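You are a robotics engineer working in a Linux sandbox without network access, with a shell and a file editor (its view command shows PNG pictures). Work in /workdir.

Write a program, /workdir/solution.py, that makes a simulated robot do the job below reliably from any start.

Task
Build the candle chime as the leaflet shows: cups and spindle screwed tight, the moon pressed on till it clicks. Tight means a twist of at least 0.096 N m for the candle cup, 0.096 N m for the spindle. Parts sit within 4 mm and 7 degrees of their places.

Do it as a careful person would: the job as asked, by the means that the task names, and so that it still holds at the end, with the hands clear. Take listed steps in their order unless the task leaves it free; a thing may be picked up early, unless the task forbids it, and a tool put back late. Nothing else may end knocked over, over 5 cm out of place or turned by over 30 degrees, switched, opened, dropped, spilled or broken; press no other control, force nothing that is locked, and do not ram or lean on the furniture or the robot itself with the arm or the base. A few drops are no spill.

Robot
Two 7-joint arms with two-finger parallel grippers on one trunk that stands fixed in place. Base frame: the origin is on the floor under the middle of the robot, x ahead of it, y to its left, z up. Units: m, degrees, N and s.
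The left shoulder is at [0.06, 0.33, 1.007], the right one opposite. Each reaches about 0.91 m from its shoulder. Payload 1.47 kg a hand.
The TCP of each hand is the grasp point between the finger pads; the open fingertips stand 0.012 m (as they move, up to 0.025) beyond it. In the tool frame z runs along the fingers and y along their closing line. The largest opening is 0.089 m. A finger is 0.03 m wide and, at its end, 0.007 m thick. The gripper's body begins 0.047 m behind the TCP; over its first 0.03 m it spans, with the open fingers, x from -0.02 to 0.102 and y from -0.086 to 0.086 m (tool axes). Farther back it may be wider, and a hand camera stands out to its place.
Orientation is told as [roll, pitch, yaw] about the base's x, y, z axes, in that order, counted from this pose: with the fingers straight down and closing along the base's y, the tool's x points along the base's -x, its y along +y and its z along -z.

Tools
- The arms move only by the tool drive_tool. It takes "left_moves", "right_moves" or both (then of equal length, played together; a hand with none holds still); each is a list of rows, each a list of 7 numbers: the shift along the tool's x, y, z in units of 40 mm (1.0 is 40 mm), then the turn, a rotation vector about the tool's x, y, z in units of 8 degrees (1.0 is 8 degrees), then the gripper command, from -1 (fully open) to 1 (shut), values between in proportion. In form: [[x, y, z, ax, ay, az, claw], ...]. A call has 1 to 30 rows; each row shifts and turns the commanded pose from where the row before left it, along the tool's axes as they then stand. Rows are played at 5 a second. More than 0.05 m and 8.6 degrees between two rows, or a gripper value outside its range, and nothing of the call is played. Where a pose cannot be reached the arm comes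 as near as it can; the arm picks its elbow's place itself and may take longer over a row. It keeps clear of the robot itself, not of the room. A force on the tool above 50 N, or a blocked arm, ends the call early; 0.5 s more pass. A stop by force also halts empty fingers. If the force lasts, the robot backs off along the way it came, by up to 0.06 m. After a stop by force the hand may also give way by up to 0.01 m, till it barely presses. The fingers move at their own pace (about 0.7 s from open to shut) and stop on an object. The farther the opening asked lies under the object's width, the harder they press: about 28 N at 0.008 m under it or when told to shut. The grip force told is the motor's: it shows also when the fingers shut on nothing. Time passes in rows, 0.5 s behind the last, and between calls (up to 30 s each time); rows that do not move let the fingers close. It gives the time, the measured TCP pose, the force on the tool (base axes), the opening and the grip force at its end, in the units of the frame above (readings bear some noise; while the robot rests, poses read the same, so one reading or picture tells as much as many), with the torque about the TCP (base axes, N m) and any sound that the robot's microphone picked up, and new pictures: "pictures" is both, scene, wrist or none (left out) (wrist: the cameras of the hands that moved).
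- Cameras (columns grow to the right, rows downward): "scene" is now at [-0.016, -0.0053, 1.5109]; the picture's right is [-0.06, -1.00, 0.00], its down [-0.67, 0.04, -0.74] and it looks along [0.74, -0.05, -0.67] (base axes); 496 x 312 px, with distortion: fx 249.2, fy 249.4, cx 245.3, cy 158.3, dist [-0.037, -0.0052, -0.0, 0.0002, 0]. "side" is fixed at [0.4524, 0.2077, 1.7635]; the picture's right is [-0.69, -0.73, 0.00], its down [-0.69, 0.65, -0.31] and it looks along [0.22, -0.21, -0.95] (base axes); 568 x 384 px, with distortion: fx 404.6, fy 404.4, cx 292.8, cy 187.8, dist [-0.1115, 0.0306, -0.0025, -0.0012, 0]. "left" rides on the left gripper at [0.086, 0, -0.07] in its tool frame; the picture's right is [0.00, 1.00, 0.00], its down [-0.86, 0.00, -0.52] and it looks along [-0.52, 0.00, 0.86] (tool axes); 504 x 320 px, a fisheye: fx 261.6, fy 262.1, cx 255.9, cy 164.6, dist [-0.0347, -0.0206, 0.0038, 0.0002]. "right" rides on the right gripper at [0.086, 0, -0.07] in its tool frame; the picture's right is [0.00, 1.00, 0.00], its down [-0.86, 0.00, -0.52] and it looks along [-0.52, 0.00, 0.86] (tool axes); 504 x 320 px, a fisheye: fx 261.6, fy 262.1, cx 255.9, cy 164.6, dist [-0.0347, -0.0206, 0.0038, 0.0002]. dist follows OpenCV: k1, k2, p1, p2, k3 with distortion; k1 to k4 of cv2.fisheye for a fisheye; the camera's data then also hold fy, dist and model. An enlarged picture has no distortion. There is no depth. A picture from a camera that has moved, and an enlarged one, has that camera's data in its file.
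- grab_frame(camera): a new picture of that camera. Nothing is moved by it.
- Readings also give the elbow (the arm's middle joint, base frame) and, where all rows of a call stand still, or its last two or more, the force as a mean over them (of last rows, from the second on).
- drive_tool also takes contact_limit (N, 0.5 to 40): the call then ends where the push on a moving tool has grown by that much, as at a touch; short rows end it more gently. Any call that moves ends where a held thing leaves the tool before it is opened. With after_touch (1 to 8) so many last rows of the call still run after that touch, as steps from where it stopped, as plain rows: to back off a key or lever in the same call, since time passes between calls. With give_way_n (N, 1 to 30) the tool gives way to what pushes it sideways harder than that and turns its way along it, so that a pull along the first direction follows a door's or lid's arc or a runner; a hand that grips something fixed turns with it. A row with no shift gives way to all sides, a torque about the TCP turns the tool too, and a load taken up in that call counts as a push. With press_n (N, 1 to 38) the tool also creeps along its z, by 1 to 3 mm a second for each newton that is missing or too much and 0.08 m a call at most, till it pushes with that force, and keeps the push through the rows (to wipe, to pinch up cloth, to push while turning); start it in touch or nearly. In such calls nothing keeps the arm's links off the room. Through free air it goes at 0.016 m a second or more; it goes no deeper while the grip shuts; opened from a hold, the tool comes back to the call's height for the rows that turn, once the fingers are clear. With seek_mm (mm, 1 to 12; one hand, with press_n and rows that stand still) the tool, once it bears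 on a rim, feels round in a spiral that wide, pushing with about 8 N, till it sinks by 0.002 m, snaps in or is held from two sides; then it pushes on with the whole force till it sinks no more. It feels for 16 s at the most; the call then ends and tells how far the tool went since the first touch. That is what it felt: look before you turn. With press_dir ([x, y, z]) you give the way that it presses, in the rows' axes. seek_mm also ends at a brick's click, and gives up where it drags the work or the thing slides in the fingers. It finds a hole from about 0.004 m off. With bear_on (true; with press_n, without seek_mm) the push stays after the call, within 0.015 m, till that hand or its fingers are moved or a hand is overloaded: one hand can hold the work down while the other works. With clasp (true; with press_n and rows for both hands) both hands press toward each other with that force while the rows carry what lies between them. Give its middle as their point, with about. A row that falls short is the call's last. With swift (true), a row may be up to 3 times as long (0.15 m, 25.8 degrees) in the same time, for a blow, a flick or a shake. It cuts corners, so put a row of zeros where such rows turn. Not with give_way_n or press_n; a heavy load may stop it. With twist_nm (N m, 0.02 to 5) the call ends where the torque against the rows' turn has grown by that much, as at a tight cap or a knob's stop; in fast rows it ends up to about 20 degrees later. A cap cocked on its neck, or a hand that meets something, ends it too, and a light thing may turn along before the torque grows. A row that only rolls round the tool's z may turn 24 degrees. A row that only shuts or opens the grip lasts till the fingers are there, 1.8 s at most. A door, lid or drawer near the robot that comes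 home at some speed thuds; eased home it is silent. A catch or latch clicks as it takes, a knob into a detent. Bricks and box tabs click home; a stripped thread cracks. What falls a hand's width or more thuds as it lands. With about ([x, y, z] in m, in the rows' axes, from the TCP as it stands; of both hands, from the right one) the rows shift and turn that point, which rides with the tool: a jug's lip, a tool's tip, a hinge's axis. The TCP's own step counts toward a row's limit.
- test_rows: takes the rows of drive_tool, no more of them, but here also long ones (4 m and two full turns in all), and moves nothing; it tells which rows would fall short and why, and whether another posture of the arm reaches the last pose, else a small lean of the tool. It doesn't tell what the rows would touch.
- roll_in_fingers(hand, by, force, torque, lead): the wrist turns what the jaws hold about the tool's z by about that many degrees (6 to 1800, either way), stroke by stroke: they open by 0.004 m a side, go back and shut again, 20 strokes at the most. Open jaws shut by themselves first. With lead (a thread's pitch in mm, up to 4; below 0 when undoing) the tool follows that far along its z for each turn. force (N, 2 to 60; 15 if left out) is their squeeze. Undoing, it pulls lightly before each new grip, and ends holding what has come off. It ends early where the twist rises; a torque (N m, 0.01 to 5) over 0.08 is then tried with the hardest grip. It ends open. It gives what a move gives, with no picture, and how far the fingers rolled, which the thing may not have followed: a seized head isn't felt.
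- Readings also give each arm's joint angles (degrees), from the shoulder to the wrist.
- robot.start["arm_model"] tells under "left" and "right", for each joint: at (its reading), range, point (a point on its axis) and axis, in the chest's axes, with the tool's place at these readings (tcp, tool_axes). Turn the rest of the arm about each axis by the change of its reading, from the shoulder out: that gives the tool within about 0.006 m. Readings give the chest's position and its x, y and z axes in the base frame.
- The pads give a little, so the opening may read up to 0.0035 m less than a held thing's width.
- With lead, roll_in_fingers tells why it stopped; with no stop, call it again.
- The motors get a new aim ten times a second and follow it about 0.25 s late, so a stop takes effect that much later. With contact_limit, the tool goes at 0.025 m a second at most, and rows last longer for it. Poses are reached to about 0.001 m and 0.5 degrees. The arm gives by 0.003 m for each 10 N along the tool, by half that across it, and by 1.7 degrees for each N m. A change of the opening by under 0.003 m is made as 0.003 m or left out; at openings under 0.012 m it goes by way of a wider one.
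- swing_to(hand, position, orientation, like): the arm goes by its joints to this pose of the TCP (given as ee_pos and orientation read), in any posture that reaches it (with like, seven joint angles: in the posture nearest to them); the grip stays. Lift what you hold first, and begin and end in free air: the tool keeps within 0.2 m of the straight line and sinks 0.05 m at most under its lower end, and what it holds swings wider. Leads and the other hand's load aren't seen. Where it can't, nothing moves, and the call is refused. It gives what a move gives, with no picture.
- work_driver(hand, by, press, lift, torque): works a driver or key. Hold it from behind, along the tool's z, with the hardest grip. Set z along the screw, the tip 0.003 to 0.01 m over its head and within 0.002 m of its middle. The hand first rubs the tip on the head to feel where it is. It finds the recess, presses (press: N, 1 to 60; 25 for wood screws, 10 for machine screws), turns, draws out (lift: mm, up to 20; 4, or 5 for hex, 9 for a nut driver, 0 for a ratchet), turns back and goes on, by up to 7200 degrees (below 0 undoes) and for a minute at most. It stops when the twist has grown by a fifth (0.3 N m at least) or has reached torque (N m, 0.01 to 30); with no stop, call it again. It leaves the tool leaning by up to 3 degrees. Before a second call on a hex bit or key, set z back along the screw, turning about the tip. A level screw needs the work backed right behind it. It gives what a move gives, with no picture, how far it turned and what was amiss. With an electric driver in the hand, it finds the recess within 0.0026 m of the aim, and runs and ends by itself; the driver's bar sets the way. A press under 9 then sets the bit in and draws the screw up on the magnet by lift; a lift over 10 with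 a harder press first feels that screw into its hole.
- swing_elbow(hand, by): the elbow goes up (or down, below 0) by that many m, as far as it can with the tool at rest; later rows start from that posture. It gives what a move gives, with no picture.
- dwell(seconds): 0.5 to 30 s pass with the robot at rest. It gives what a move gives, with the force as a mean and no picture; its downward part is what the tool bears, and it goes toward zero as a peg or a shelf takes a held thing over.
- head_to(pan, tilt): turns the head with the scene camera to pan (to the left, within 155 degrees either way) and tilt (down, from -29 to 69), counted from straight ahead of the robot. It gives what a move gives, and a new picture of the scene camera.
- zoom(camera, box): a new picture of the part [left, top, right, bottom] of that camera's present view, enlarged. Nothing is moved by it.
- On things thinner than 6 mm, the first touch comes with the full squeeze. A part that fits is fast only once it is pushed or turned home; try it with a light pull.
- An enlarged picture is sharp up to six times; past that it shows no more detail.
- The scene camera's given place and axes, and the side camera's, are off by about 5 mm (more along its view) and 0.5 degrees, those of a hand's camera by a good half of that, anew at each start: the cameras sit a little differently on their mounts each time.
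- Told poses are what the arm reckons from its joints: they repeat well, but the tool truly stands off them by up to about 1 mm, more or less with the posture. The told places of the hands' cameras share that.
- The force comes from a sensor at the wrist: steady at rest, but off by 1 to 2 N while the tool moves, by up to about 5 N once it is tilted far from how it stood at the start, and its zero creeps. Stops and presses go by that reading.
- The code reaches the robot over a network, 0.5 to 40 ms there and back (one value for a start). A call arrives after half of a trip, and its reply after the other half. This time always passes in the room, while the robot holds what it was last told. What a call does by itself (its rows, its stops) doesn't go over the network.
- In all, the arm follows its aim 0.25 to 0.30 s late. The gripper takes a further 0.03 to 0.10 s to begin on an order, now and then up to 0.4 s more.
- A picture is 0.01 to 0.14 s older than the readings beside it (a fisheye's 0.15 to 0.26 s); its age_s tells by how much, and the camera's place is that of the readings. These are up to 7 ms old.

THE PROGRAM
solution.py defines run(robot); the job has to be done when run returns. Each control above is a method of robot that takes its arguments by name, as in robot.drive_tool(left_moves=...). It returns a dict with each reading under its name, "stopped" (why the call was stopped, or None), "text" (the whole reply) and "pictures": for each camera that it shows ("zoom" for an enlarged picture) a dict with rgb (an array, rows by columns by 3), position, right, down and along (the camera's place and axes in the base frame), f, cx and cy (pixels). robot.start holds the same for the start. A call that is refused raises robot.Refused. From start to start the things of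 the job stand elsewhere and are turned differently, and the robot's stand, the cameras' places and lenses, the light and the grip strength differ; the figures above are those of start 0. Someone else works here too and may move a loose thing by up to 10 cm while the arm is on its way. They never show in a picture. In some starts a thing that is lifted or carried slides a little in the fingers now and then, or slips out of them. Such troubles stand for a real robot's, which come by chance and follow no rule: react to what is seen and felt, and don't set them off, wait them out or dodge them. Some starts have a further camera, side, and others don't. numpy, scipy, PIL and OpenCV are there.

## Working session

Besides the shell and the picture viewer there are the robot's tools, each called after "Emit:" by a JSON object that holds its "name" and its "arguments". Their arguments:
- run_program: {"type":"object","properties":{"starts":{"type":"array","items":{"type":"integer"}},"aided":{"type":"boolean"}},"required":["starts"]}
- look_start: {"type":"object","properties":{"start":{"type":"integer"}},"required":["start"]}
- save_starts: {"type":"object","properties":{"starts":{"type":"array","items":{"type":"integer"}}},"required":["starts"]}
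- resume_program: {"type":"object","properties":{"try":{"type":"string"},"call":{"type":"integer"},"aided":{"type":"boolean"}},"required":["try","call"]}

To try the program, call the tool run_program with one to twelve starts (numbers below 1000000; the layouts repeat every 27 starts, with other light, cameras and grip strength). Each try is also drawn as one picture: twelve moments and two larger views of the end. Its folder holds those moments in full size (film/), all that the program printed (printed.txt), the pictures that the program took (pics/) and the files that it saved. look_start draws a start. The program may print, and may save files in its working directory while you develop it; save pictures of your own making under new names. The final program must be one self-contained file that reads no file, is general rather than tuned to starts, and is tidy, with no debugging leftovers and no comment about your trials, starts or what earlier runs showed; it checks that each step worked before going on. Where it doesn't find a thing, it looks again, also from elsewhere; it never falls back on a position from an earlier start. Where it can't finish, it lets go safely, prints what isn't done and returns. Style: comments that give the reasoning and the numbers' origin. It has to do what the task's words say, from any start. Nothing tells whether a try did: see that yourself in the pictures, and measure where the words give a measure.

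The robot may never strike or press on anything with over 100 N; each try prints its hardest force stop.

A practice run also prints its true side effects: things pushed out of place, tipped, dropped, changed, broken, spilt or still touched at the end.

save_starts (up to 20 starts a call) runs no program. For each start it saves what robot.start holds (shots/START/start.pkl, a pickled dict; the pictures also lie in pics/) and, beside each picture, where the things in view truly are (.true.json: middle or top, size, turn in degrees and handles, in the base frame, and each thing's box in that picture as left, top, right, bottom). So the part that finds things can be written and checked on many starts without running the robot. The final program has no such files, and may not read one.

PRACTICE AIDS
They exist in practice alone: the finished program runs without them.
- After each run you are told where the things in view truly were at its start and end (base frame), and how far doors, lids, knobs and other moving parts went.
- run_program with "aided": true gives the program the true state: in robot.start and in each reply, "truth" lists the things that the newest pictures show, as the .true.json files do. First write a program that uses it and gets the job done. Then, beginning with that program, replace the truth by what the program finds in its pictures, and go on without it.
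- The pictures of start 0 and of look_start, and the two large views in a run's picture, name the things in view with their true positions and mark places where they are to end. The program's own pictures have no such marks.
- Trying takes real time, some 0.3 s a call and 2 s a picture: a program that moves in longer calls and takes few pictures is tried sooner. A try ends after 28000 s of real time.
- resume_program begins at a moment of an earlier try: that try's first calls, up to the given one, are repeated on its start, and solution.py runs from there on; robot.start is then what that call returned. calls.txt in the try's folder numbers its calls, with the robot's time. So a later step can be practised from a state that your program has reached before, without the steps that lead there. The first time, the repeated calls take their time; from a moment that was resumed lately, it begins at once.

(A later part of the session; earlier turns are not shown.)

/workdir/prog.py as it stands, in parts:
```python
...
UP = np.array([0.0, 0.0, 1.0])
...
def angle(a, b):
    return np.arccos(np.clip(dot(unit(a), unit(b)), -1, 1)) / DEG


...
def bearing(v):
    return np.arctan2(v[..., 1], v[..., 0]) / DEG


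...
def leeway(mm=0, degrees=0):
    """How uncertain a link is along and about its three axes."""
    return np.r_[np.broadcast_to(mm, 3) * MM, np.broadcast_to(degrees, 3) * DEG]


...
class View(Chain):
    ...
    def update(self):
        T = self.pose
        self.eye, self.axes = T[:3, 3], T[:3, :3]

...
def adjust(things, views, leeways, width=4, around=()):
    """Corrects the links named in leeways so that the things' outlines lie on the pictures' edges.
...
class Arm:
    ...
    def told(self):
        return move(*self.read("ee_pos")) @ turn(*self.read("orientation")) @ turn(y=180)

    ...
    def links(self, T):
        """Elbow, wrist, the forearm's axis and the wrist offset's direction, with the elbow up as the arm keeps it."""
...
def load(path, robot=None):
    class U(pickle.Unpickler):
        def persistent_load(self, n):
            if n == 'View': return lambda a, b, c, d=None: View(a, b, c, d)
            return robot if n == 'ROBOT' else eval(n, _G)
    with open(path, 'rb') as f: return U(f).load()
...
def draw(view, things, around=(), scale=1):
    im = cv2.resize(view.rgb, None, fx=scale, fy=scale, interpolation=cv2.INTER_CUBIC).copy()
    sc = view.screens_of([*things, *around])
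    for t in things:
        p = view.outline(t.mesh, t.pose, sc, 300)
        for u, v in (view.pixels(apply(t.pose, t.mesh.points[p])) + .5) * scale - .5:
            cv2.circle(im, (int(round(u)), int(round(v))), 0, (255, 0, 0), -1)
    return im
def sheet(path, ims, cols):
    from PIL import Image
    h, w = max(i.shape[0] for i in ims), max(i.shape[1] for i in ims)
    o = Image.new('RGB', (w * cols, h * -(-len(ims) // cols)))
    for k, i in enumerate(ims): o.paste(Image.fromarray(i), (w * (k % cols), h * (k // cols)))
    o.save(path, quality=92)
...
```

```bash
cd /workdir; awk '/======== fit candle/{f=1} f' runs/024_start12/log.txt | head -75 | cut -c1-330
```

```text
## ======== fit candle t 1469.0 wall 1945
## plan candle left w 12.3 cost 1.2 lean 69 head [ 79. -85.] centre [ 0.   0.  47.7] op 25
626 t 1477.2 l 1  p [0.6883, 0.0508, 0.9581] F [0.73, -1.13, 1.29] T [0.27, 0.09, -0.05] w 0.0248 j [-16, 42, 43, 81, 13, 51, -78]  
627 t 1483.5 l 28  p [0.5729, 0.2692, 0.8199] F [-0.52, -0.88, -0.28] T [0.07, -0.04, -0.04] w 0.0248 j [33, 42, -2, 102, -61, 84, 145]  
628 zoom {'camera': 'left', 'box': [159, 63, 349, 245]}
## refind candle 0.78 [587.52 341.18 800.9 ] tilt 0.5 yaw 0
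629 t 1484.4 l 1  p [0.5755, 0.2781, 0.8169] F [-0.6, -1.1, -0.4] T [0.12, -0.05, -0.04] w 0.0248 j [32, 42, -3, 102, -61, 83, 145]  
630 t 1487.4 l 12 {'contact_limit': 5} p [0.584, 0.3214, 0.8011] F [-0.8, -1.2, -0.2] T [0.1, -0.04, -0.07] w 0.0248 j [29, 42, -5, 104, -64, 78, 146]  
631 t 1488.6 l 1  p [0.5839, 0.3214, 0.8012] F [-0.87, -1.12, -0.13] T [0.12, -0.05, -0.09] w 0.0119 j [29, 42, -5, 105, -64, 78, 146]  
632 t 1490.4 l 6  p [0.5837, 0.3213, 0.8329] F [-0.7, -1.1, -0.4] T [0.11, -0.05, -0.05] w 0.0119 j [30, 38, -5, 106, -64, 79, 143]  
633 t 1493.7 r 10  p [0.6581, -0.1017, 0.8308] F [1.4, 0.0, 0.9] T [-0.07, 0.21, 0.13] w 0.0381 j [-10, 37, 26, 103, 51, 35, -21]  
634 t 1502.9 l 30  p [0.6947, 0.13, 0.864] F [1.1, -1.9, 2.0] T [0.42, 0.15, -0.09] w 0.0119 j [-42, 64, 64, 96, 6, 35, -85]  
635 t 1504.9 l 7  p [0.7335, 0.0757, 0.8543] F [1.93, -2.79, 2.22] T [0.48, 0.12, -0.17] w 0.0119 j [-32, 80, 67, 75, 6, 44, -96]  
636 swing_elbow {'hand': 'left', 'by': 0.08563960016279348} 1506.6 [-9, 59, 22, 71, 61, 61, -120] [0.7338, 0.0757, 0.8547] 
637 zoom {'camera': 'left', 'box': [209, 132, 307, 303]}
638 zoom {'camera': 'right', 'box': [32, 45, 194, 123]}
## measure  {'base': (0.77, 259), 'cup': (0.71, 380), 'cand': (0.68, 498)} base [691.95  10.56 749.15] -0.0 ('held', array([-1. ,  0.2, -2.6, -0.2, -2.3,  0.2]), 0.0) obs [array([ 0.3,  0.6, -0.8])]
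639 t 1509.2 l 7  p [0.7333, 0.0709, 0.8407] F [1.76, -2.68, 2.31] T [0.48, 0.12, -0.2] w 0.0119 j [-9, 62, 24, 70, 62, 61, -121]  
640 zoom {'camera': 'left', 'box': [203, 134, 308, 310]}
641 zoom {'camera': 'right', 'box': [47, 45, 194, 119]}
## measure  {'base': (0.77, 272), 'cup': (0.72, 375), 'cand': (0.65, 466)} base [692.38  10.63 749.34] 0.1 ('held', array([-2. , -0. , -3.5, -0.3, -4.5,  0.7]), 0.0) obs [array([0.6, 0.2, 0.1])]
642 t 1510.9 l 3  p [0.7334, 0.071, 0.8407] F [1.76, -2.65, 2.32] T [0.46, 0.12, -0.19] w 0.0119 j [-9, 62, 24, 70, 62, 61, -121]  
643 t 1513.0 l 9 {'contact_limit': 3} p [0.7331, 0.0707, 0.8366] F [2.1, -2.4, 3.2] T [0.49, 0.11, -0.22] w 0.0119 j [-9, 62, 22, 70, 65, 62, -123] stopped in row 8 (left hand): the force on the tool changed by as much as was asked; the commanded pose now lies on the row's line, as far along as th 
644 t 1514.2 l 3  p [0.7331, 0.0706, 0.8366] F [1.89, -2.47, 3.07] T [0.49, 0.11, -0.21] w 0.0119 j [-9, 62, 22, 70, 65, 62, -123]  
## stall 16.6 [0.13 0.18 0.75]
645 t 1515.5 l 4 {'contact_limit': 3} p [0.7332, 0.0711, 0.8364] F [1.8, -3.0, 3.5] T [0.48, 0.1, -0.2] w 0.0119 j [-9, 63, 23, 70, 65, 62, -123] stopped in row 4 (left hand): the force on the tool changed by as much as was asked; the commanded pose now lies on the row's line, as far along as th 
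646 t 1516.7 l 3  p [0.7331, 0.0712, 0.8364] F [1.74, -2.83, 2.94] T [0.51, 0.11, -0.21] w 0.0119 j [-9, 62, 23, 70, 65, 62, -124]  
## stall 16.6 [-0.02 -0.18  0.62]
647 t 1518.0 l 4 {'contact_limit': 3} p [0.7333, 0.0708, 0.8364] F [2.0, -2.6, 3.3] T [0.48, 0.09, -0.21] w 0.0119 j [-9, 62, 23, 70, 65, 62, -124] stopped in row 4 (left hand): the force on the tool changed by as much as was asked; the commanded pose now lies on the row's line, as far along as th 
648 t 1519.2 l 3  p [0.7333, 0.0707, 0.8365] F [1.85, -2.69, 3.05] T [0.49, 0.11, -0.22] w 0.0119 j [-9, 62, 23, 70, 65, 62, -124]  
## stall 16.7 [ 0.09 -0.04  0.73]
649 t 1520.5 l 4 {'contact_limit': 3} p [0.7336, 0.0708, 0.8364] F [1.9, -2.9, 3.3] T [0.5, 0.1, -0.2] w 0.0119 j [-9, 62, 23, 70, 65, 62, -124] stopped in row 4 (left hand): the force on the tool changed by as much as was asked; the commanded pose now lies on the row's line, as far along as th 
650 t 1521.7 l 3  p [0.7334, 0.0708, 0.8364] F [2.06, -2.71, 3.12] T [0.53, 0.11, -0.21] w 0.0119 j [-9, 62, 23, 70, 65, 62, -124]  
## stall 16.6 [ 0.3  -0.06  0.8 ]
651 t 1523.0 l 4 {'contact_limit': 3} p [0.7336, 0.0708, 0.8363] F [2.0, -2.8, 3.7] T [0.47, 0.09, -0.2] w 0.0119 j [-9, 63, 23, 70, 65, 62, -124] stopped in row 4 (left hand): the force on the tool changed by as much as was asked; the commanded pose now lies on the row's line, as far along as th 
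652 t 1524.2 l 3  p [0.7335, 0.0708, 0.8364] F [1.88, -2.83, 3.36] T [0.49, 0.1, -0.21] w 0.0119 j [-9, 63, 23, 70, 65, 62, -124]  
## stall 16.7 [ 0.12 -0.18  1.04]
653 t 1526.6 l 9  p [0.7336, 0.0708, 0.8528] F [1.75, -2.71, 2.42] T [0.47, 0.11, -0.22] w 0.0119 j [-10, 61, 23, 70, 65, 63, -122]  
654 zoom {'camera': 'left', 'box': [206, 134, 306, 317]}
655 zoom {'camera': 'right', 'box': [33, 45, 194, 123]}
## measure  {'base': (0.76, 194), 'cup': (0.72, 399), 'cand': (0.6, 450)} base [692.42  10.69 749.07] 0.1 ('held', array([-2.8, -0.2, -6. , -0.2, -8.1,  0.9]), 0.0) obs [array([0.5, 0.5, 0.2])]
656 t 1529.1 l 7  p [0.7341, 0.0678, 0.8398] F [1.91, -2.87, 2.81] T [0.53, 0.1, -0.22] w 0.0119 j [-10, 64, 24, 69, 66, 64, -125]  
657 zoom {'camera': 'left', 'box': [202, 131, 310, 320]}
658 zoom {'camera': 'right', 'box': [47, 45, 194, 119]}
## measure  {'base': (0.78, 217), 'cup': (0.68, 393), 'cand': (0.59, 461)} base [692.11  10.71 748.86] 0.1 ('held', array([-2.9, -0.1, -7.1, -0.1, -9.5,  0.8]), 0.0) obs [array([0.4, 0.5, 0.1])]
659 t 1530.9 l 3  p [0.7341, 0.0678, 0.8398] F [1.82, -2.81, 2.82] T [0.54, 0.11, -0.23] w 0.0119 j [-10, 64, 24, 69, 66, 64, -125]  
660 t 1533.2 l 9 {'contact_limit': 3} p [0.7339, 0.0667, 0.8353] F [2.2, -2.9, 3.5] T [0.5, 0.09, -0.25] w 0.0119 j [-10, 66, 25, 68, 67, 64, -125] stopped in row 9 (left hand): the force on the tool changed by as much as was asked; the commanded pose now lies on the row's line, as far along as th 
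661 t 1534.4 l 3  p [0.7339, 0.0667, 0.8353] F [2.06, -2.89, 3.33] T [0.5, 0.1, -0.25] w 0.0119 j [-10, 66, 25, 68, 67, 64, -125]  
## stall 17.2 [ 0.24 -0.08  0.51]
662 t 1535.7 l 5 {'contact_limit': 3} p [0.734, 0.067, 0.8351] F [2.2, -3.0, 3.5] T [0.49, 0.1, -0.25] w 0.0119 j [-11, 66, 25, 68, 67, 64, -126] stopped in row 4 (left hand): the force on the tool changed by as much as was asked; the commanded pose now lies on the row's line, as far along as th 
663 t 1536.9 l 3  p [0.734, 0.067, 0.8351] F [2.01, -2.93, 3.38] T [0.52, 0.11, -0.23] w 0.0119 j [-11, 66, 25, 68, 67, 64, -125]  
## stall 17.1 [ 0.19 -0.12  0.56]
664 t 1538.2 l 5 {'contact_limit': 3} p [0.734, 0.067, 0.8351] F [2.3, -3.0, 3.5] T [0.49, 0.1, -0.24] w 0.0119 j [-11, 66, 25, 68, 67, 64, -126] stopped in row 4 (left hand): the force on the tool changed by as much as was asked; the commanded pose now lies on the row's line, as far along as th 
665 t 1539.4 l 3  p [0.734, 0.067, 0.8351] F [2.07, -2.95, 3.41] T [0.5, 0.11, -0.25] w 0.0119 j [-11, 66, 25, 68, 67, 64, -125]  
## stall 17.1 [ 0.25 -0.14  0.59]
666 t 1540.7 l 5 {'contact_limit': 3} p [0.734, 0.067, 0.8351] F [2.1, -3.0, 3.4] T [0.47, 0.09, -0.24] w 0.0119 j [-11, 66, 25, 68, 67, 64, -126] stopped in row 4 (left hand): the force on the tool changed by as much as was asked; the commanded pose now lies on the row's line, as far along as th 
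667 t 1541.9 l 3  p [0.734, 0.067, 0.8351] F [2.06, -2.99, 3.35] T [0.49, 0.11, -0.25] w 0.0119 j [-11, 66, 25, 68, 67, 64, -125]  
## stall 17.1 [ 0.24 -0.18  0.53]
668 t 1543.1 l 5 {'contact_limit': 3} p [0.7342, 0.0665, 0.8351] F [2.4, -3.1, 3.5] T [0.51, 0.08, -0.22] w 0.0119 j [-11, 66, 25, 68, 67, 64, -126] stopped in row 3 (left hand): the force on the tool changed by as much as was asked; the commanded pose now lies on the row's line, as far along as th 
669 t 1544.3 l 3  p [0.7341, 0.0665, 0.8351] F [2.22, -3.21, 3.21] T [0.5, 0.09, -0.24] w 0.0119 j [-11, 66, 25, 68, 67, 64, -126]  
## stall 17.1 [ 0.4  -0.4   0.39]
670 t 1546.7 l 9  p [0.7341, 0.0667, 0.8507] F [1.87, -2.97, 2.76] T [0.51, 0.1, -0.22] w 0.0119 j [-11, 64, 26, 69, 67, 64, -125]  
671 zoom {'camera': 'left', 'box': [204, 123, 307, 320]}
672 zoom {'camera': 'right', 'box': [34, 45, 194, 122]}
## measure  {'base': (0.78, 170), 'cup': (0.72, 404), 'cand': (0.49, 460)} base [692.49  10.78 749.12] 0.1 ('held', array([ -5.6,  -0.2,  -7.1,   0.2, -15.6,   1.1]), 0.0) obs [array([ 0.6,  0.2, -0.2])]
673 t 1549.3 l 6  p [0.7344, 0.0659, 0.8411] F [2.08, -3.24, 2.99] T [0.52, 0.07, -0.22] w 0.0119 j [-12, 69, 27, 66, 68, 67, -127]  
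674 zoom {'camera': 'left', 'box': [201, 116, 310, 320]}
675 zoom {'camera': 'right', 'box': [47, 45, 194, 119]}
## measure  {'base': (0.81, 178), 'cup': (0.71, 403), 'cand': (0.49, 445)} base [692.65  11.04 749.8 ] -0.0 ('held', array([ -5.8,  -0.8,  -8.4,   0.3, -17.5,   1.9]), 0.0) obs [array([ 0.7, -0.5,  0.1])]
676 t 1551.3 l 3  p [0.7345, 0.0659, 0.8413] F [1.99, -3.29, 3.05] T [0.53, 0.07, -0.23] w 0.0119 j [-12, 69, 27, 66, 68, 67, -127]  
677 t 1553.5 l 8 {'contact_limit': 3} p [0.7337, 0.0647, 0.8337] F [2.1, -3.3, 3.1] T [0.52, 0.06, -0.25] w 0.0119 j [-12, 71, 28, 65, 69, 68, -128]  
678 t 1554.7 l 3 {'contact_limit': 3} p [0.7338, 0.0641, 0.8267] F [2.1, -3.3, 3.1] T [0.53, 0.07, -0.26] w 0.0119 j [-12, 72, 28, 64, 69, 68, -128]  the left wrist leant on something, up to 6 N
679 t 1556.4 l 6 {'contact_limit': 3} p [0.733, 0.0641, 0.8203] F [2.0, -3.4, 2.8] T [0.46, 0.06, -0.24] w 0.0119 j [-12, 73, 28, 64, 69, 68, -129]  the left wrist leant on something, up to 6 N
## seated 0.1 0.3
680 t 1559.2 l 10  p [0.7257, 0.1109, 0.8233] F [2.09, -3.46, 3.1] T [0.5, 0.05, -0.26] w 0.0252 j [-17, 72, 27, 66, 67, 73, -129]  the left wrist leant on something, up to 26 N
```

```bash
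cd /workdir; cat m2.py; ls runs/024_start12/v06[3-8]*; sed -n '/^680 /,/^690 /p' runs/024_start12/log.txt | cut -c1-250
```

```text
import sys
from PIL import Image
fs=sys.argv[1:]; ims=[Image.open(f) for f in fs]
o=Image.new('RGB',(2016,504*((len(fs)+1)//2)))
for k,i in enumerate(ims):
    s=min(1008/i.width,504/i.height); o.paste(i.resize((int(i.width*s),int(i.height*s))),(k%2*1008,k//2*504))
o.save('/workdir/o.png')
runs/024_start12/v0638_measure.jpg
runs/024_start12/v0641_measure.jpg
runs/024_start12/v0655_measure.jpg
runs/024_start12/v0658_measure.jpg
runs/024_start12/v0672_measure.jpg
runs/024_start12/v0675_measure.jpg
runs/024_start12/v0682_measure.jpg
runs/024_start12/v0687_measure.jpg
680 t 1559.2 l 10  p [0.7257, 0.1109, 0.8233] F [2.09, -3.46, 3.1] T [0.5, 0.05, -0.26] w 0.0252 j [-17, 72, 27, 66, 67, 73, -129]  the left wrist leant on something, up to 26 N
681 zoom {'camera': 'left', 'box': [141, 58, 360, 274]}
682 zoom {'camera': 'right', 'box': [49, 11, 197, 167]}
## measure SEARCHED {'base': (0.14, 245), 'cup': (0.28, 533)} base [692.27  12.62 749.01] -0.0 obs [array([ 1. , -1. , -0.1])]
## TROUBLE the cup is no longer where it was seen
683 t 1562.1 l 7  p [0.7681, 0.158, 0.8277] F [1.06, -2.05, 2.01] T [0.44, 0.16, -0.01] w 0.0252 j [-10, 55, 17, 76, 61, 49, -122]  the left wrist leant on something, up to 19 N
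## no way left 60 None
684 t 1563.6 l 4  p [0.7648, 0.1499, 0.8282] F [1.08, -2.22, 2.22] T [0.45, 0.19, -0.06] w 0.0252 j [-9, 54, 17, 76, 61, 48, -123]  
685 zoom {'camera': 'left', 'box': [214, 0, 468, 275]}
686 t 1567.5 r 14  p [0.7717, -0.0456, 0.9294] F [2.08, 0.01, 1.23] T [-0.09, 0.23, 0.14] w 0.0381 j [1, 47, 18, 73, 50, 41, 56]  
687 zoom {'camera': 'right', 'box': [263, 60, 427, 224]}
## measure SEARCHED {'base': (0.15, 573), 'cup': (0.22, 552)} base [690.2   10.88 749.46] 0.8 obs [array([ 1.2,  0.2, -0.2])]
## TROUBLE the cup is no longer where it was seen
688 t 1577.0 l 30  p [0.6519, 0.1972, 0.8475] F [-0.2, 0.4, -0.5] T [-0.06, -0.02, 0.01] w 0.0252 j [42, 49, -49, 80, 44, 77, 108]  
689 t 1580.5 l 15  p [0.7545, 0.1296, 0.8406] F [0.89, -2.5, 2.52] T [0.48, 0.21, 0.11] w 0.0252 j [29, 48, -31, 90, 106, 57, 143]  
690 zoom {'camera': 'left', 'box': [57, 0, 345, 320]}
```

```bash
cd /workdir; r=runs/024_start12; python3 m2.py $r/v0638* $r/v0641* $r/v0655* $r/v0658* $r/v0672* $r/v0675*
```

```text
(no output)
```

View /workdir/o.png

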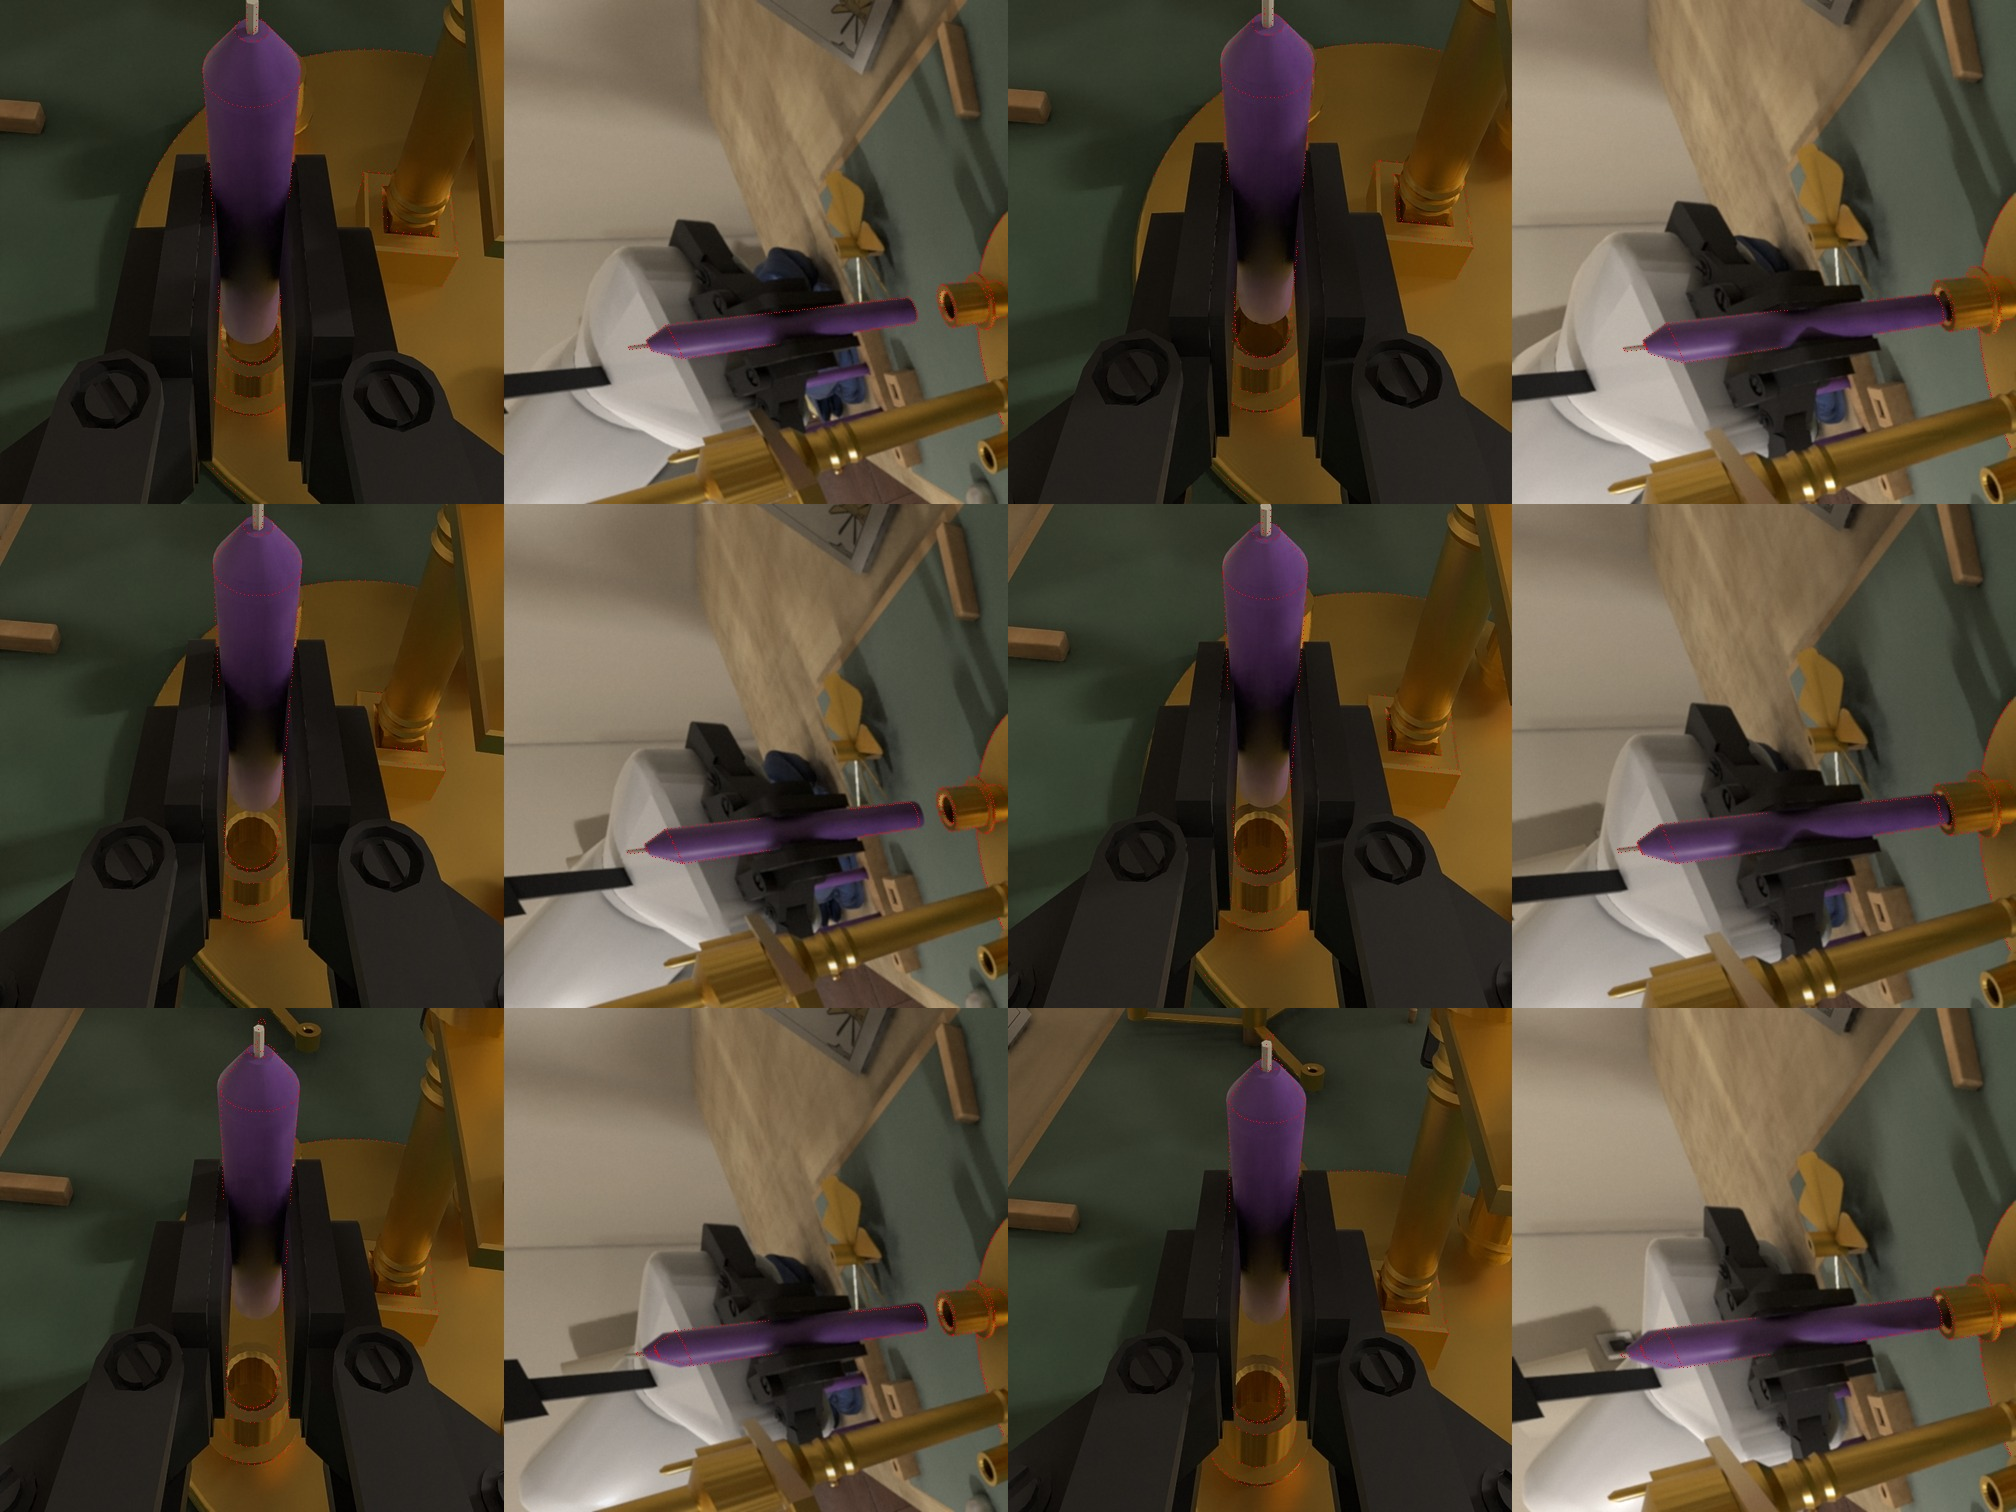

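```bash
cd /workdir; ls runs/024_start12/pics | grep -E "^0?(637|638|640|641|674|675|628)" ; python3 - <<'E'
from prog import *
from PIL import Image
ims=[]
for n in (638,675):
    job,views,things=load(f'runs/024_start12/m{n:04d}.pk')
    for v in views: ims.append(cv2.resize(v.rgb,None,fx=1.3,fy=1.3,interpolation=cv2.INTER_CUBIC)); print(v.rgb.shape,v.f)
sheet('o.png',ims,2)
E
```

```text
(504, 504, 3) 690.8
(504, 504, 3) 415.6
(504, 504, 3) 564.4
(504, 504, 3) 499.2
```

View /workdir/o.png

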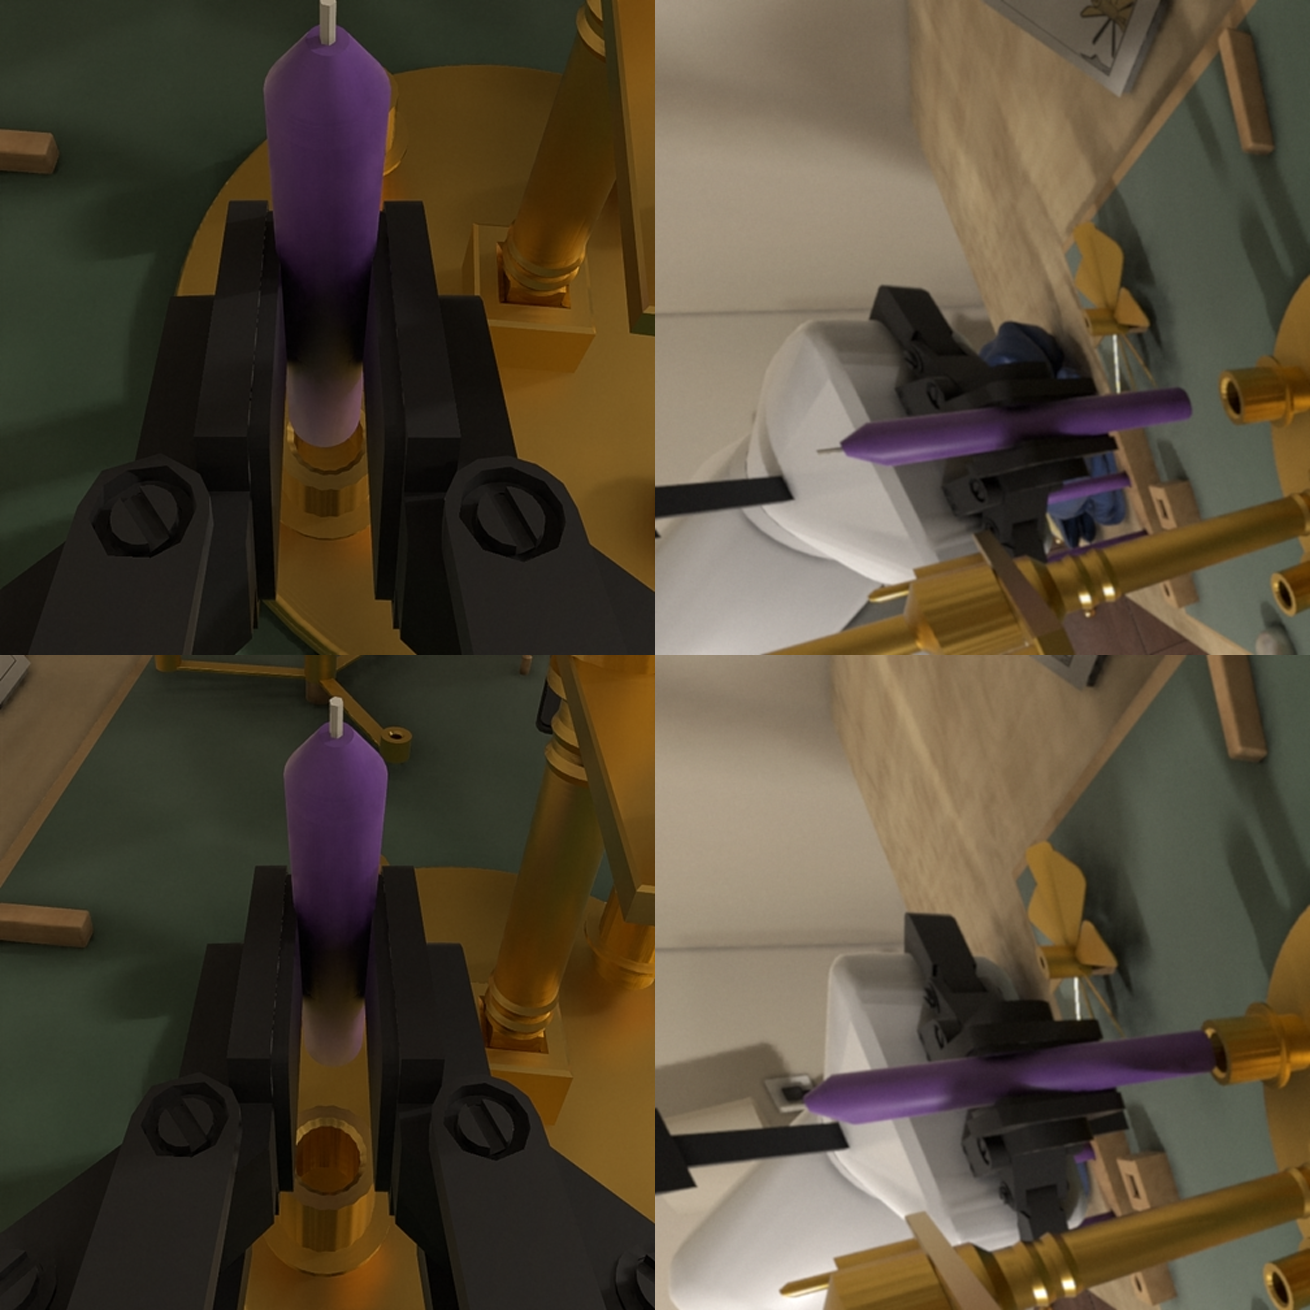

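```bash
cd /workdir; cat > q1.py <<'E'
from prog import *
import copy
ims=[]
for n in (638,641,655,658,672,675):
    job,views,things=load(f'runs/024_start12/m{n:04d}.pk')
    arm=job.arms[0]; L=arm.load
    for v in views: v.update()
    print(n,'eyes',[(bearing(v.eye-L.middle).round(),angle(v.eye-L.middle,UP).round()) for v in views],'tool head',bearing(arm.told[:3,2]).round())
    was=L.links[1].correction.copy()
    out=[]
    for start in (was,0*was):
        L.links[1].correction=start.copy()
        s=adjust([L],views,{L.links[1]:leeway((3,.3,3),(1,8,1))},4,job.things)
        out.append((np.round(s[0],2),(L.links[1].correction/leeway(1,1)).round(1), [np.round(adjust([L],[v],{L.links[1]:leeway()},1.5,job.things)[0],2) for v in views]))
        if n in (638,675): ims+=[draw(v,[L],job.things) for v in views]
    print(*out,sep='\n')
sheet('o.png',ims,4)
E
OMP_NUM_THREADS=1 python3 q1.py
```

```text
638 eyes [(np.float64(94.0), np.float64(28.0)), (np.float64(-91.0), np.float64(82.0))] tool head -85.0
(array([  0.69, 496.  ]), array([-1. ,  0.2, -2.6, -0.1, -2.3,  0.3]), [array([  0.65, 265.  ]), array([  0.75, 214.  ])])
(array([  0.71, 504.  ]), array([-0.2,  0.3, -0.8, -0.2,  0.4,  0.1]), [array([  0.72, 283.  ]), array([  0.69, 222.  ])])
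641 eyes [(np.float64(93.0), np.float64(29.0)), (np.float64(-91.0), np.float64(79.0))] tool head -85.0
(array([  0.65, 464.  ]), array([-2. , -0. , -3.5, -0.3, -4.5,  0.7]), [array([  0.6, 265. ]), array([  0.72, 200.  ])])
(array([  0.7, 512. ]), array([-0.3,  0.3, -0.7,  0.1,  0.4, -0. ]), [array([  0.72, 282.  ]), array([  0.67, 228.  ])])
655 eyes [(np.float64(94.0), np.float64(30.0)), (np.float64(-91.0), np.float64(82.0))] tool head -85.0
(array([  0.6, 447. ]), array([-2.8, -0.2, -6. , -0.2, -8.2,  0.9]), [array([  0.53, 268.  ]), array([  0.7, 179. ])])
(array([  0.7, 500. ]), array([-0.2,  0.3, -0.8,  0. ,  0.4,  0. ]), [array([  0.72, 278.  ]), array([  0.67, 220.  ])])
658 eyes [(np.float64(93.0), np.float64(34.0)), (np.float64(-91.0), np.float64(79.0))] tool head -85.0
(array([  0.59, 459.  ]), array([-2.9, -0.1, -7.1, -0.1, -9.5,  0.8]), [array([  0.54, 267.  ]), array([  0.64, 193.  ])])
(array([  0.69, 508.  ]), array([-0.8,  0.4,  0.1,  0.6,  0.1, -0.3]), [array([  0.68, 280.  ]), array([  0.69, 228.  ])])
672 eyes [(np.float64(94.0), np.float64(34.0)), (np.float64(-91.0), np.float64(81.0))] tool head -85.0
(array([  0.5, 461. ]), array([ -6.6,  -0.1,  -5.9,   0.3, -16.3,   1.1]), [array([  0.46, 263.  ]), array([  0.57, 198.  ])])
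(array([  0.7, 507. ]), array([ 0.1,  0.3, -1.1, -0. ,  0.6, -0. ]), [array([  0.72, 285.  ]), array([  0.66, 222.  ])])
675 eyes [(np.float64(93.0), np.float64(39.0)), (np.float64(-91.0), np.float64(79.0))] tool head -85.0
(array([  0.49, 447.  ]), array([ -5.8,  -0.7,  -7.7,   0.2, -18.3,   2.1]), [array([  0.43, 249.  ]), array([  0.55, 198.  ])])
(array([  0.7, 512. ]), array([ 0.2,  0.2, -1.2, -0.2,  0.6,  0.1]), [array([  0.72, 285.  ]), array([  0.67, 225.  ])])
```

View /workdir/o.png

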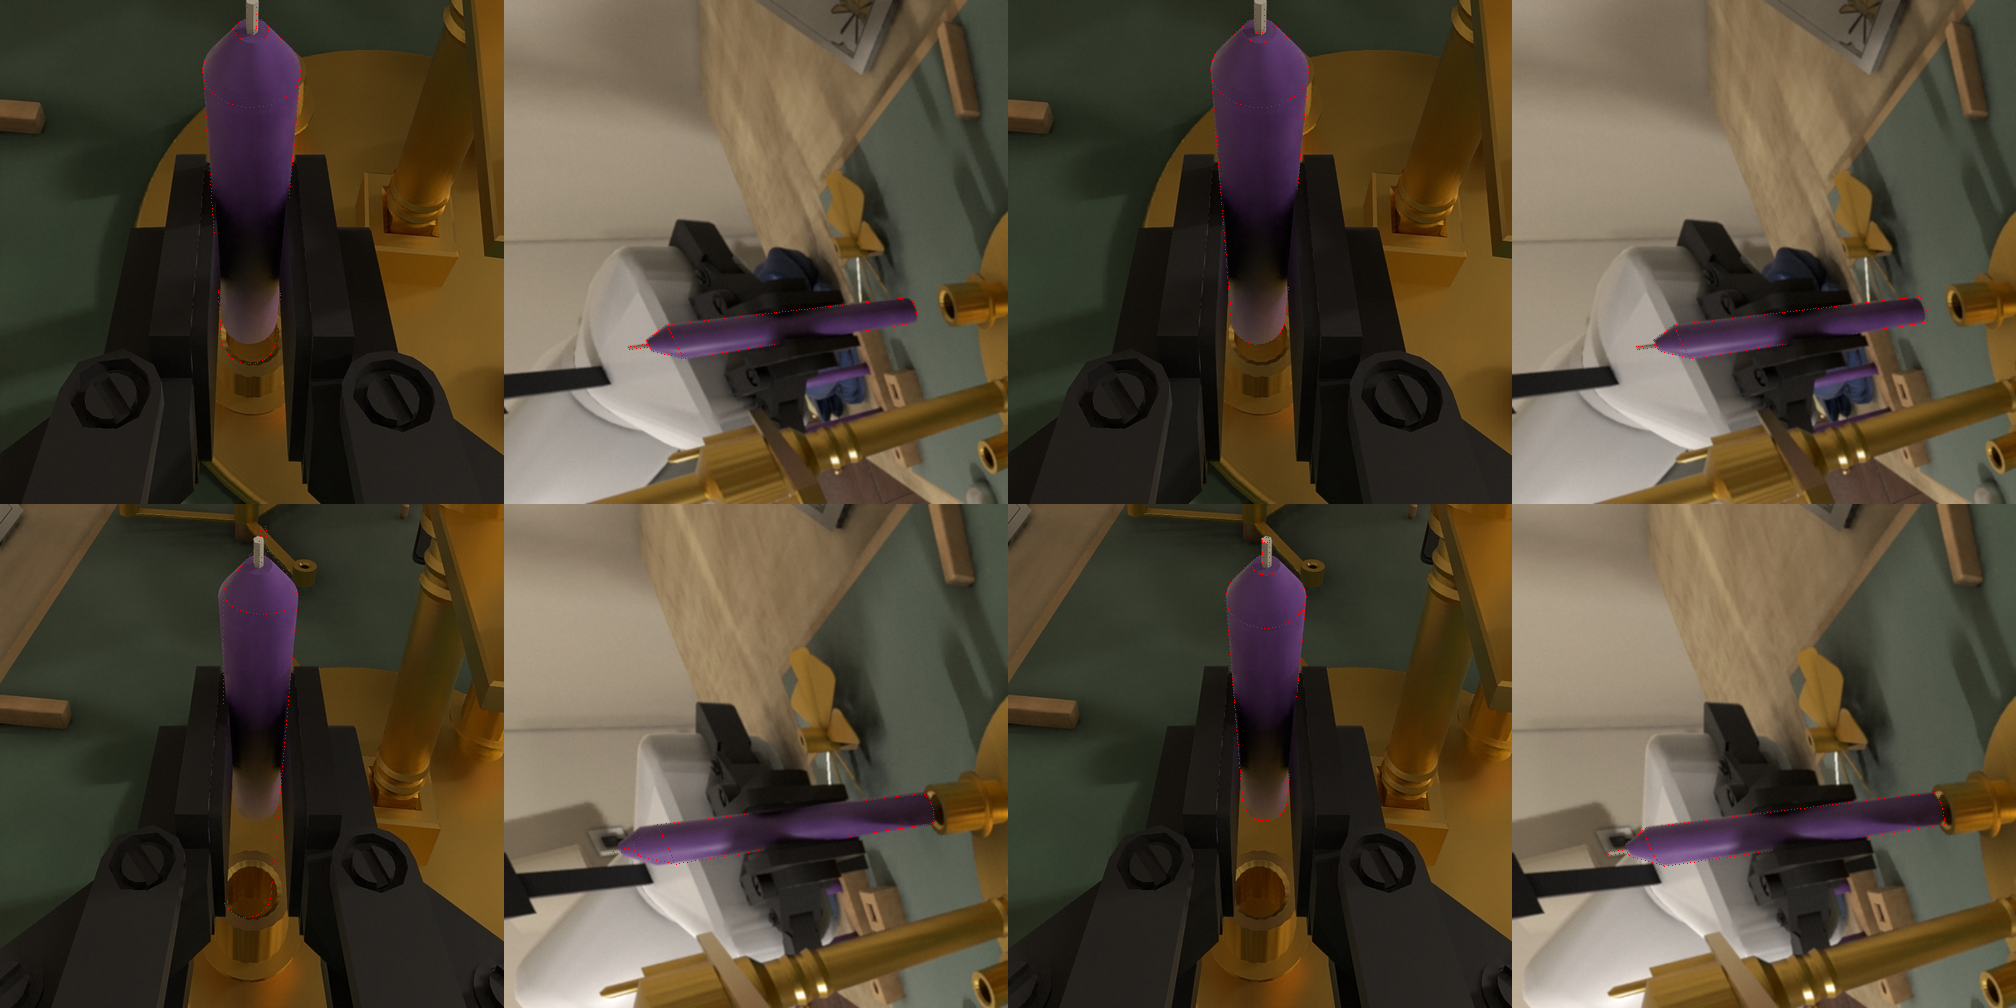

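```bash
cd /workdir; show(){ awk -v a=$2 -v b=$3 '$1+0>=a&&$1+0<=b&&$1!="##"{f=1} $1!="##"&&$1+0>b{f=0} f' runs/$1/log.txt | sed 's/stopped in row.*was asked.*/LIMIT/; s/array(//g; s/np.float64//g; s/ T \[[^]]*\]//' | grep -v " zoom " | cut -c1-${4:-230}; }; declare -f show > show.sh; echo == 3; show 024_start3 432 484 | grep "^##"; echo == 4;  show 024_start4 575 628 | grep "^##"; echo == 12; show 024_start12 115 200 | grep "^##"
```

```text
== 3
## measure  {'base': (0.79, 319), 'cup': (0.71, 424), 'cand': (0.69, 502)} base [691.47 -39.04 748.75] 0.4 ('held', [ 1.7,  0.2, -5.4, -0.3, -0.7,  0.1]), 0.0) obs [[0.6, 0. , 0.3])]
## measure  {'base': (0.84, 337), 'cup': (0.7, 378), 'cand': (0.67, 518)} base [691.26 -40.54 749.39] 0.3 ('held', [ 1.2,  0.3, -5.3,  0.3, -1.3, -0.3]), 0.0) obs [[ 0.2, -0.1, -0.5])]
## stall 16.8 [0.38 0.07 0.14]
## stall 16.6 [ 0.16  0.23 -0.08]
## stall 16.5 [-0.06  0.49  0.48]
## stall 16.5 [ 0.14 -0.44 -0.04]
## stall 15.6 [-0.23 -0.28  0.24]
## measure  {'base': (0.78, 315), 'cup': (0.71, 428), 'cand': (0.67, 490)} base [691.33 -40.47 749.54] 0.3 ('held', [ 0.9,  0.3, -4.8, -0.3, -4.7, -0. ]), 0.0) obs [[-0.1, -0.3,  0.4])]
## measure  {'base': (0.81, 317), 'cup': (0.69, 405), 'cand': (0.62, 490)} base [691.33 -40.54 749.22] 0.4 ('held', [ 0.7,  0.4, -5.5, -0.4, -5.9, -0.1]), 0.0) obs [[-0.1, -0.2,  0.2])]
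## stall 17.0 [ 0.11 -0.75  0.37]
## stall 16.9 [ 0.27 -0.51  0.3 ]
## stall 17.0 [ 0.24 -0.57  0.81]
## stall 17.0 [ 0.29 -0.42  0.78]
## stall 16.9 [ 0.36 -0.34  0.7 ]
## measure  {'base': (0.71, 294), 'cup': (0.7, 426), 'cand': (0.58, 463)} base [691.27 -40.63 749.54] 0.4 ('held', [ 0.9,  0.6, -6.5, -0.4, -8.6, -0.5]), 0.0) obs [[ 0.1, -0.1, -0.4])]
## measure  {'base': (0.76, 311), 'cup': (0.68, 401), 'cand': (0.56, 483)} base [691.22 -40.49 749.47] 0.4 ('held', [ 0.7,  0.5, -6.8, -0.5, -9.5, -0.4]), 0.0) obs [[ 0.1, -0.4, -0.3])]
## stall 17.0 [0.17 0.   0.82]
## stall 17.0 [ 0.13 -0.47  1.04]
## stall 16.9 [ 0.11 -0.15  0.88]
## stall 16.9 [ 0.32 -0.26  0.65]
## stall 16.9 [ 0.28 -0.37  0.74]
## TROUBLE the candle does not go into its seat
== 4
## measure  {'base': (0.85, 155), 'cup': (0.68, 513), 'cand': (0.56, 517)} base [692.55 -44.26 749.83] -4.6 ('held', [-1.3,  0.4,  0.6,  0. , -2.7, -0.6]), 0.0) obs [[-0.1,  1.7,  1.4])]
## measure  {'base': (0.79, 132), 'cup': (0.67, 453), 'cand': (0.52, 502)} base [692.51 -44.36 749.53] -4.8 ('held', [-2.8,  0.4, -1.7, -0.3, -1.2, -0.5]), 0.0) obs [[-0.4,  1.3,  2.5])]
## stall 17.0 [-0.17  0.04  0.14]
## stall 17.1 [0.15 0.15 0.36]
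## stall 16.5 [0.03 0.05 0.15]
## stall 16.1 [-0.01 -0.54  0.06]
## stall 16.2 [-0.2  -0.78  0.41]
## measure  {'base': (0.8, 140), 'cup': (0.66, 503), 'cand': (0.51, 480)} base [692.61 -44.2  749.47] -4.7 ('held', [-3.7,  0.4, -2. , -0.4, -1.6, -0.6]), 0.0) obs [[-0.3,  0.6,  0.6])]
## measure  {'base': (0.83, 126), 'cup': (0.68, 446), 'cand': (0.47, 511)} base [692.53 -44.38 749.33] -4.8 ('held', [-4.9,  0.7, -1.1, -0.6, -3.8, -1.4]), 0.0) obs [[-0.3,  0.7,  0.8])]
## stall 14.5 [ 0.18 -0.51  0.62]
## stall 14.4 [0.06 0.13 0.11]
## stall 14.4 [ 0.   -0.14  0.15]
## stall 14.4 [ 0.16 -0.1   0.23]
## stall 14.5 [ 0.26 -0.02  0.09]
## measure  {'base': (0.83, 145), 'cup': (0.69, 485), 'cand': (0.47, 482)} base [692.88 -44.13 749.3 ] -4.8 ('held', [-6. ,  0.8, -2.1, -1. , -5.7, -2.3]), 0.0) obs [[-0.2,  0.8,  0.8])]
## measure  {'base': (0.8, 116), 'cup': (0.68, 429), 'cand': (0.48, 495)} base [692.65 -43.87 748.62] -4.9 ('held', [-7. ,  0.7, -0.8, -1.1, -6.8, -2.8]), 0.0) obs [[0.2, 0.4, 1.3])]
## stall 12.9 [ 0.08 -0.13  0.46]
## stall 12.9 [0.04 0.11 0.75]
## stall 12.9 [0.01 0.07 0.68]
## stall 12.9 [ 0.06 -0.33  0.71]
## stall 12.9 [ 0.1  -0.09  0.73]
## TROUBLE the candle does not go into its seat
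== 12
## measure  {'base': (0.8, 297), 'cup': (0.69, 520)} base [690.92  10.72 748.66] -1.3 ('held', [-0.6,  0.2,  0.8,  0.3, -0.1,  0.7]), 0.0) obs [[ 0.6, -1.2,  0.3])]
## measure  {'base': (0.81, 247), 'cup': (0.69, 508)} base [690.86  10.2  748.82] -1.8 ('held', [-0.6,  0.2,  0.9,  0.4, -0.1,  0.4]), 0.0) obs [[ 0.4, -1.2,  0.3])]
## stall 7.4 [ 0.4  -0.13  0.78]
## stall 7.3 [ 0.3  -0.02  1.2 ]
## stall 7.3 [ 0.35 -0.13  1.06]
## stall 7.3 [ 0.58 -0.27  0.92]
## stall 7.3 [ 0.28 -0.08  0.94]
## measure  {'base': (0.82, 305), 'cup': (0.69, 523)} base [691.04  10.63 748.89] -3.3 ('held', [-0.7,  0.2,  1. ,  0.4, -0. ,  0.3]), 0.0) obs [[ 0.5, -1. ,  0.3])]
## measure  {'base': (0.8, 252), 'cup': (0.7, 504)} base [691.14  10.56 748.85] -2.1 ('held', [-0.7,  0.2,  0.9,  0.3, -0.1,  0.4]), 0.0) obs [[ 0.5, -0.9,  0.5])]
## stall 7.4 [-0.06  0.02  1.03]
## stall 7.7 [-0.02 -0.22  1.19]
## stall 7.7 [-0.01 -0.25  1.01]
## stall 7.5 [-0.09  0.18  0.99]
## stall 7.5 [0.1  0.06 0.99]
## measure  {'base': (0.81, 311), 'cup': (0.69, 520)} base [691.14  10.74 748.91] -3.4 ('held', [-0.6,  0.2,  0.8,  0.3, -0.1,  0.3]), 0.0) obs [[ 0.5, -0.7,  0.3])]
## measure  {'base': (0.79, 243), 'cup': (0.7, 502)} base [691.17  10.53 748.9 ] -2.3 ('held', [-0.7,  0.2,  0.9,  0.3, -0.1,  0.4]), 0.0) obs [[ 0.4, -0.8,  0.2])]
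## stall 7.4 [ 0.15 -0.14  1.04]
## stall 7.4 [-0.19  0.02  1.22]
## stall 7.4 [ 0.08 -0.1   1.05]
## stall 7.5 [-0.25 -0.14  0.84]
## stall 7.2 [0.18 0.01 0.94]
## TROUBLE the cup does not go into its seat
## measure  {'base': (0.75, 750), 'cup': (0.74, 298)} base [692.51  11.33 749.07] 0.1 obs [[ 0.8, -1.6,  0.6])]
## check cup None evidence 0 [0. 0. 3.] [0. 0. 0.]
## recognise cup 0.0 [ 0.04 -0.06  1.  ]
## refind cup 0.02 [758.17 128.87 763.11] tilt 4.3 yaw 0
## TROUBLE the cup is no longer where it was seen
## measure  {'base': (0.75, 625), 'cup': (0.64, 207)} base [691.96  11.52 748.8 ] 0.1 obs [[-0. , -1.1,  1.4])]
## check cup None evidence 0 [-0. -0.  3.] [0. 0. 0.]
```

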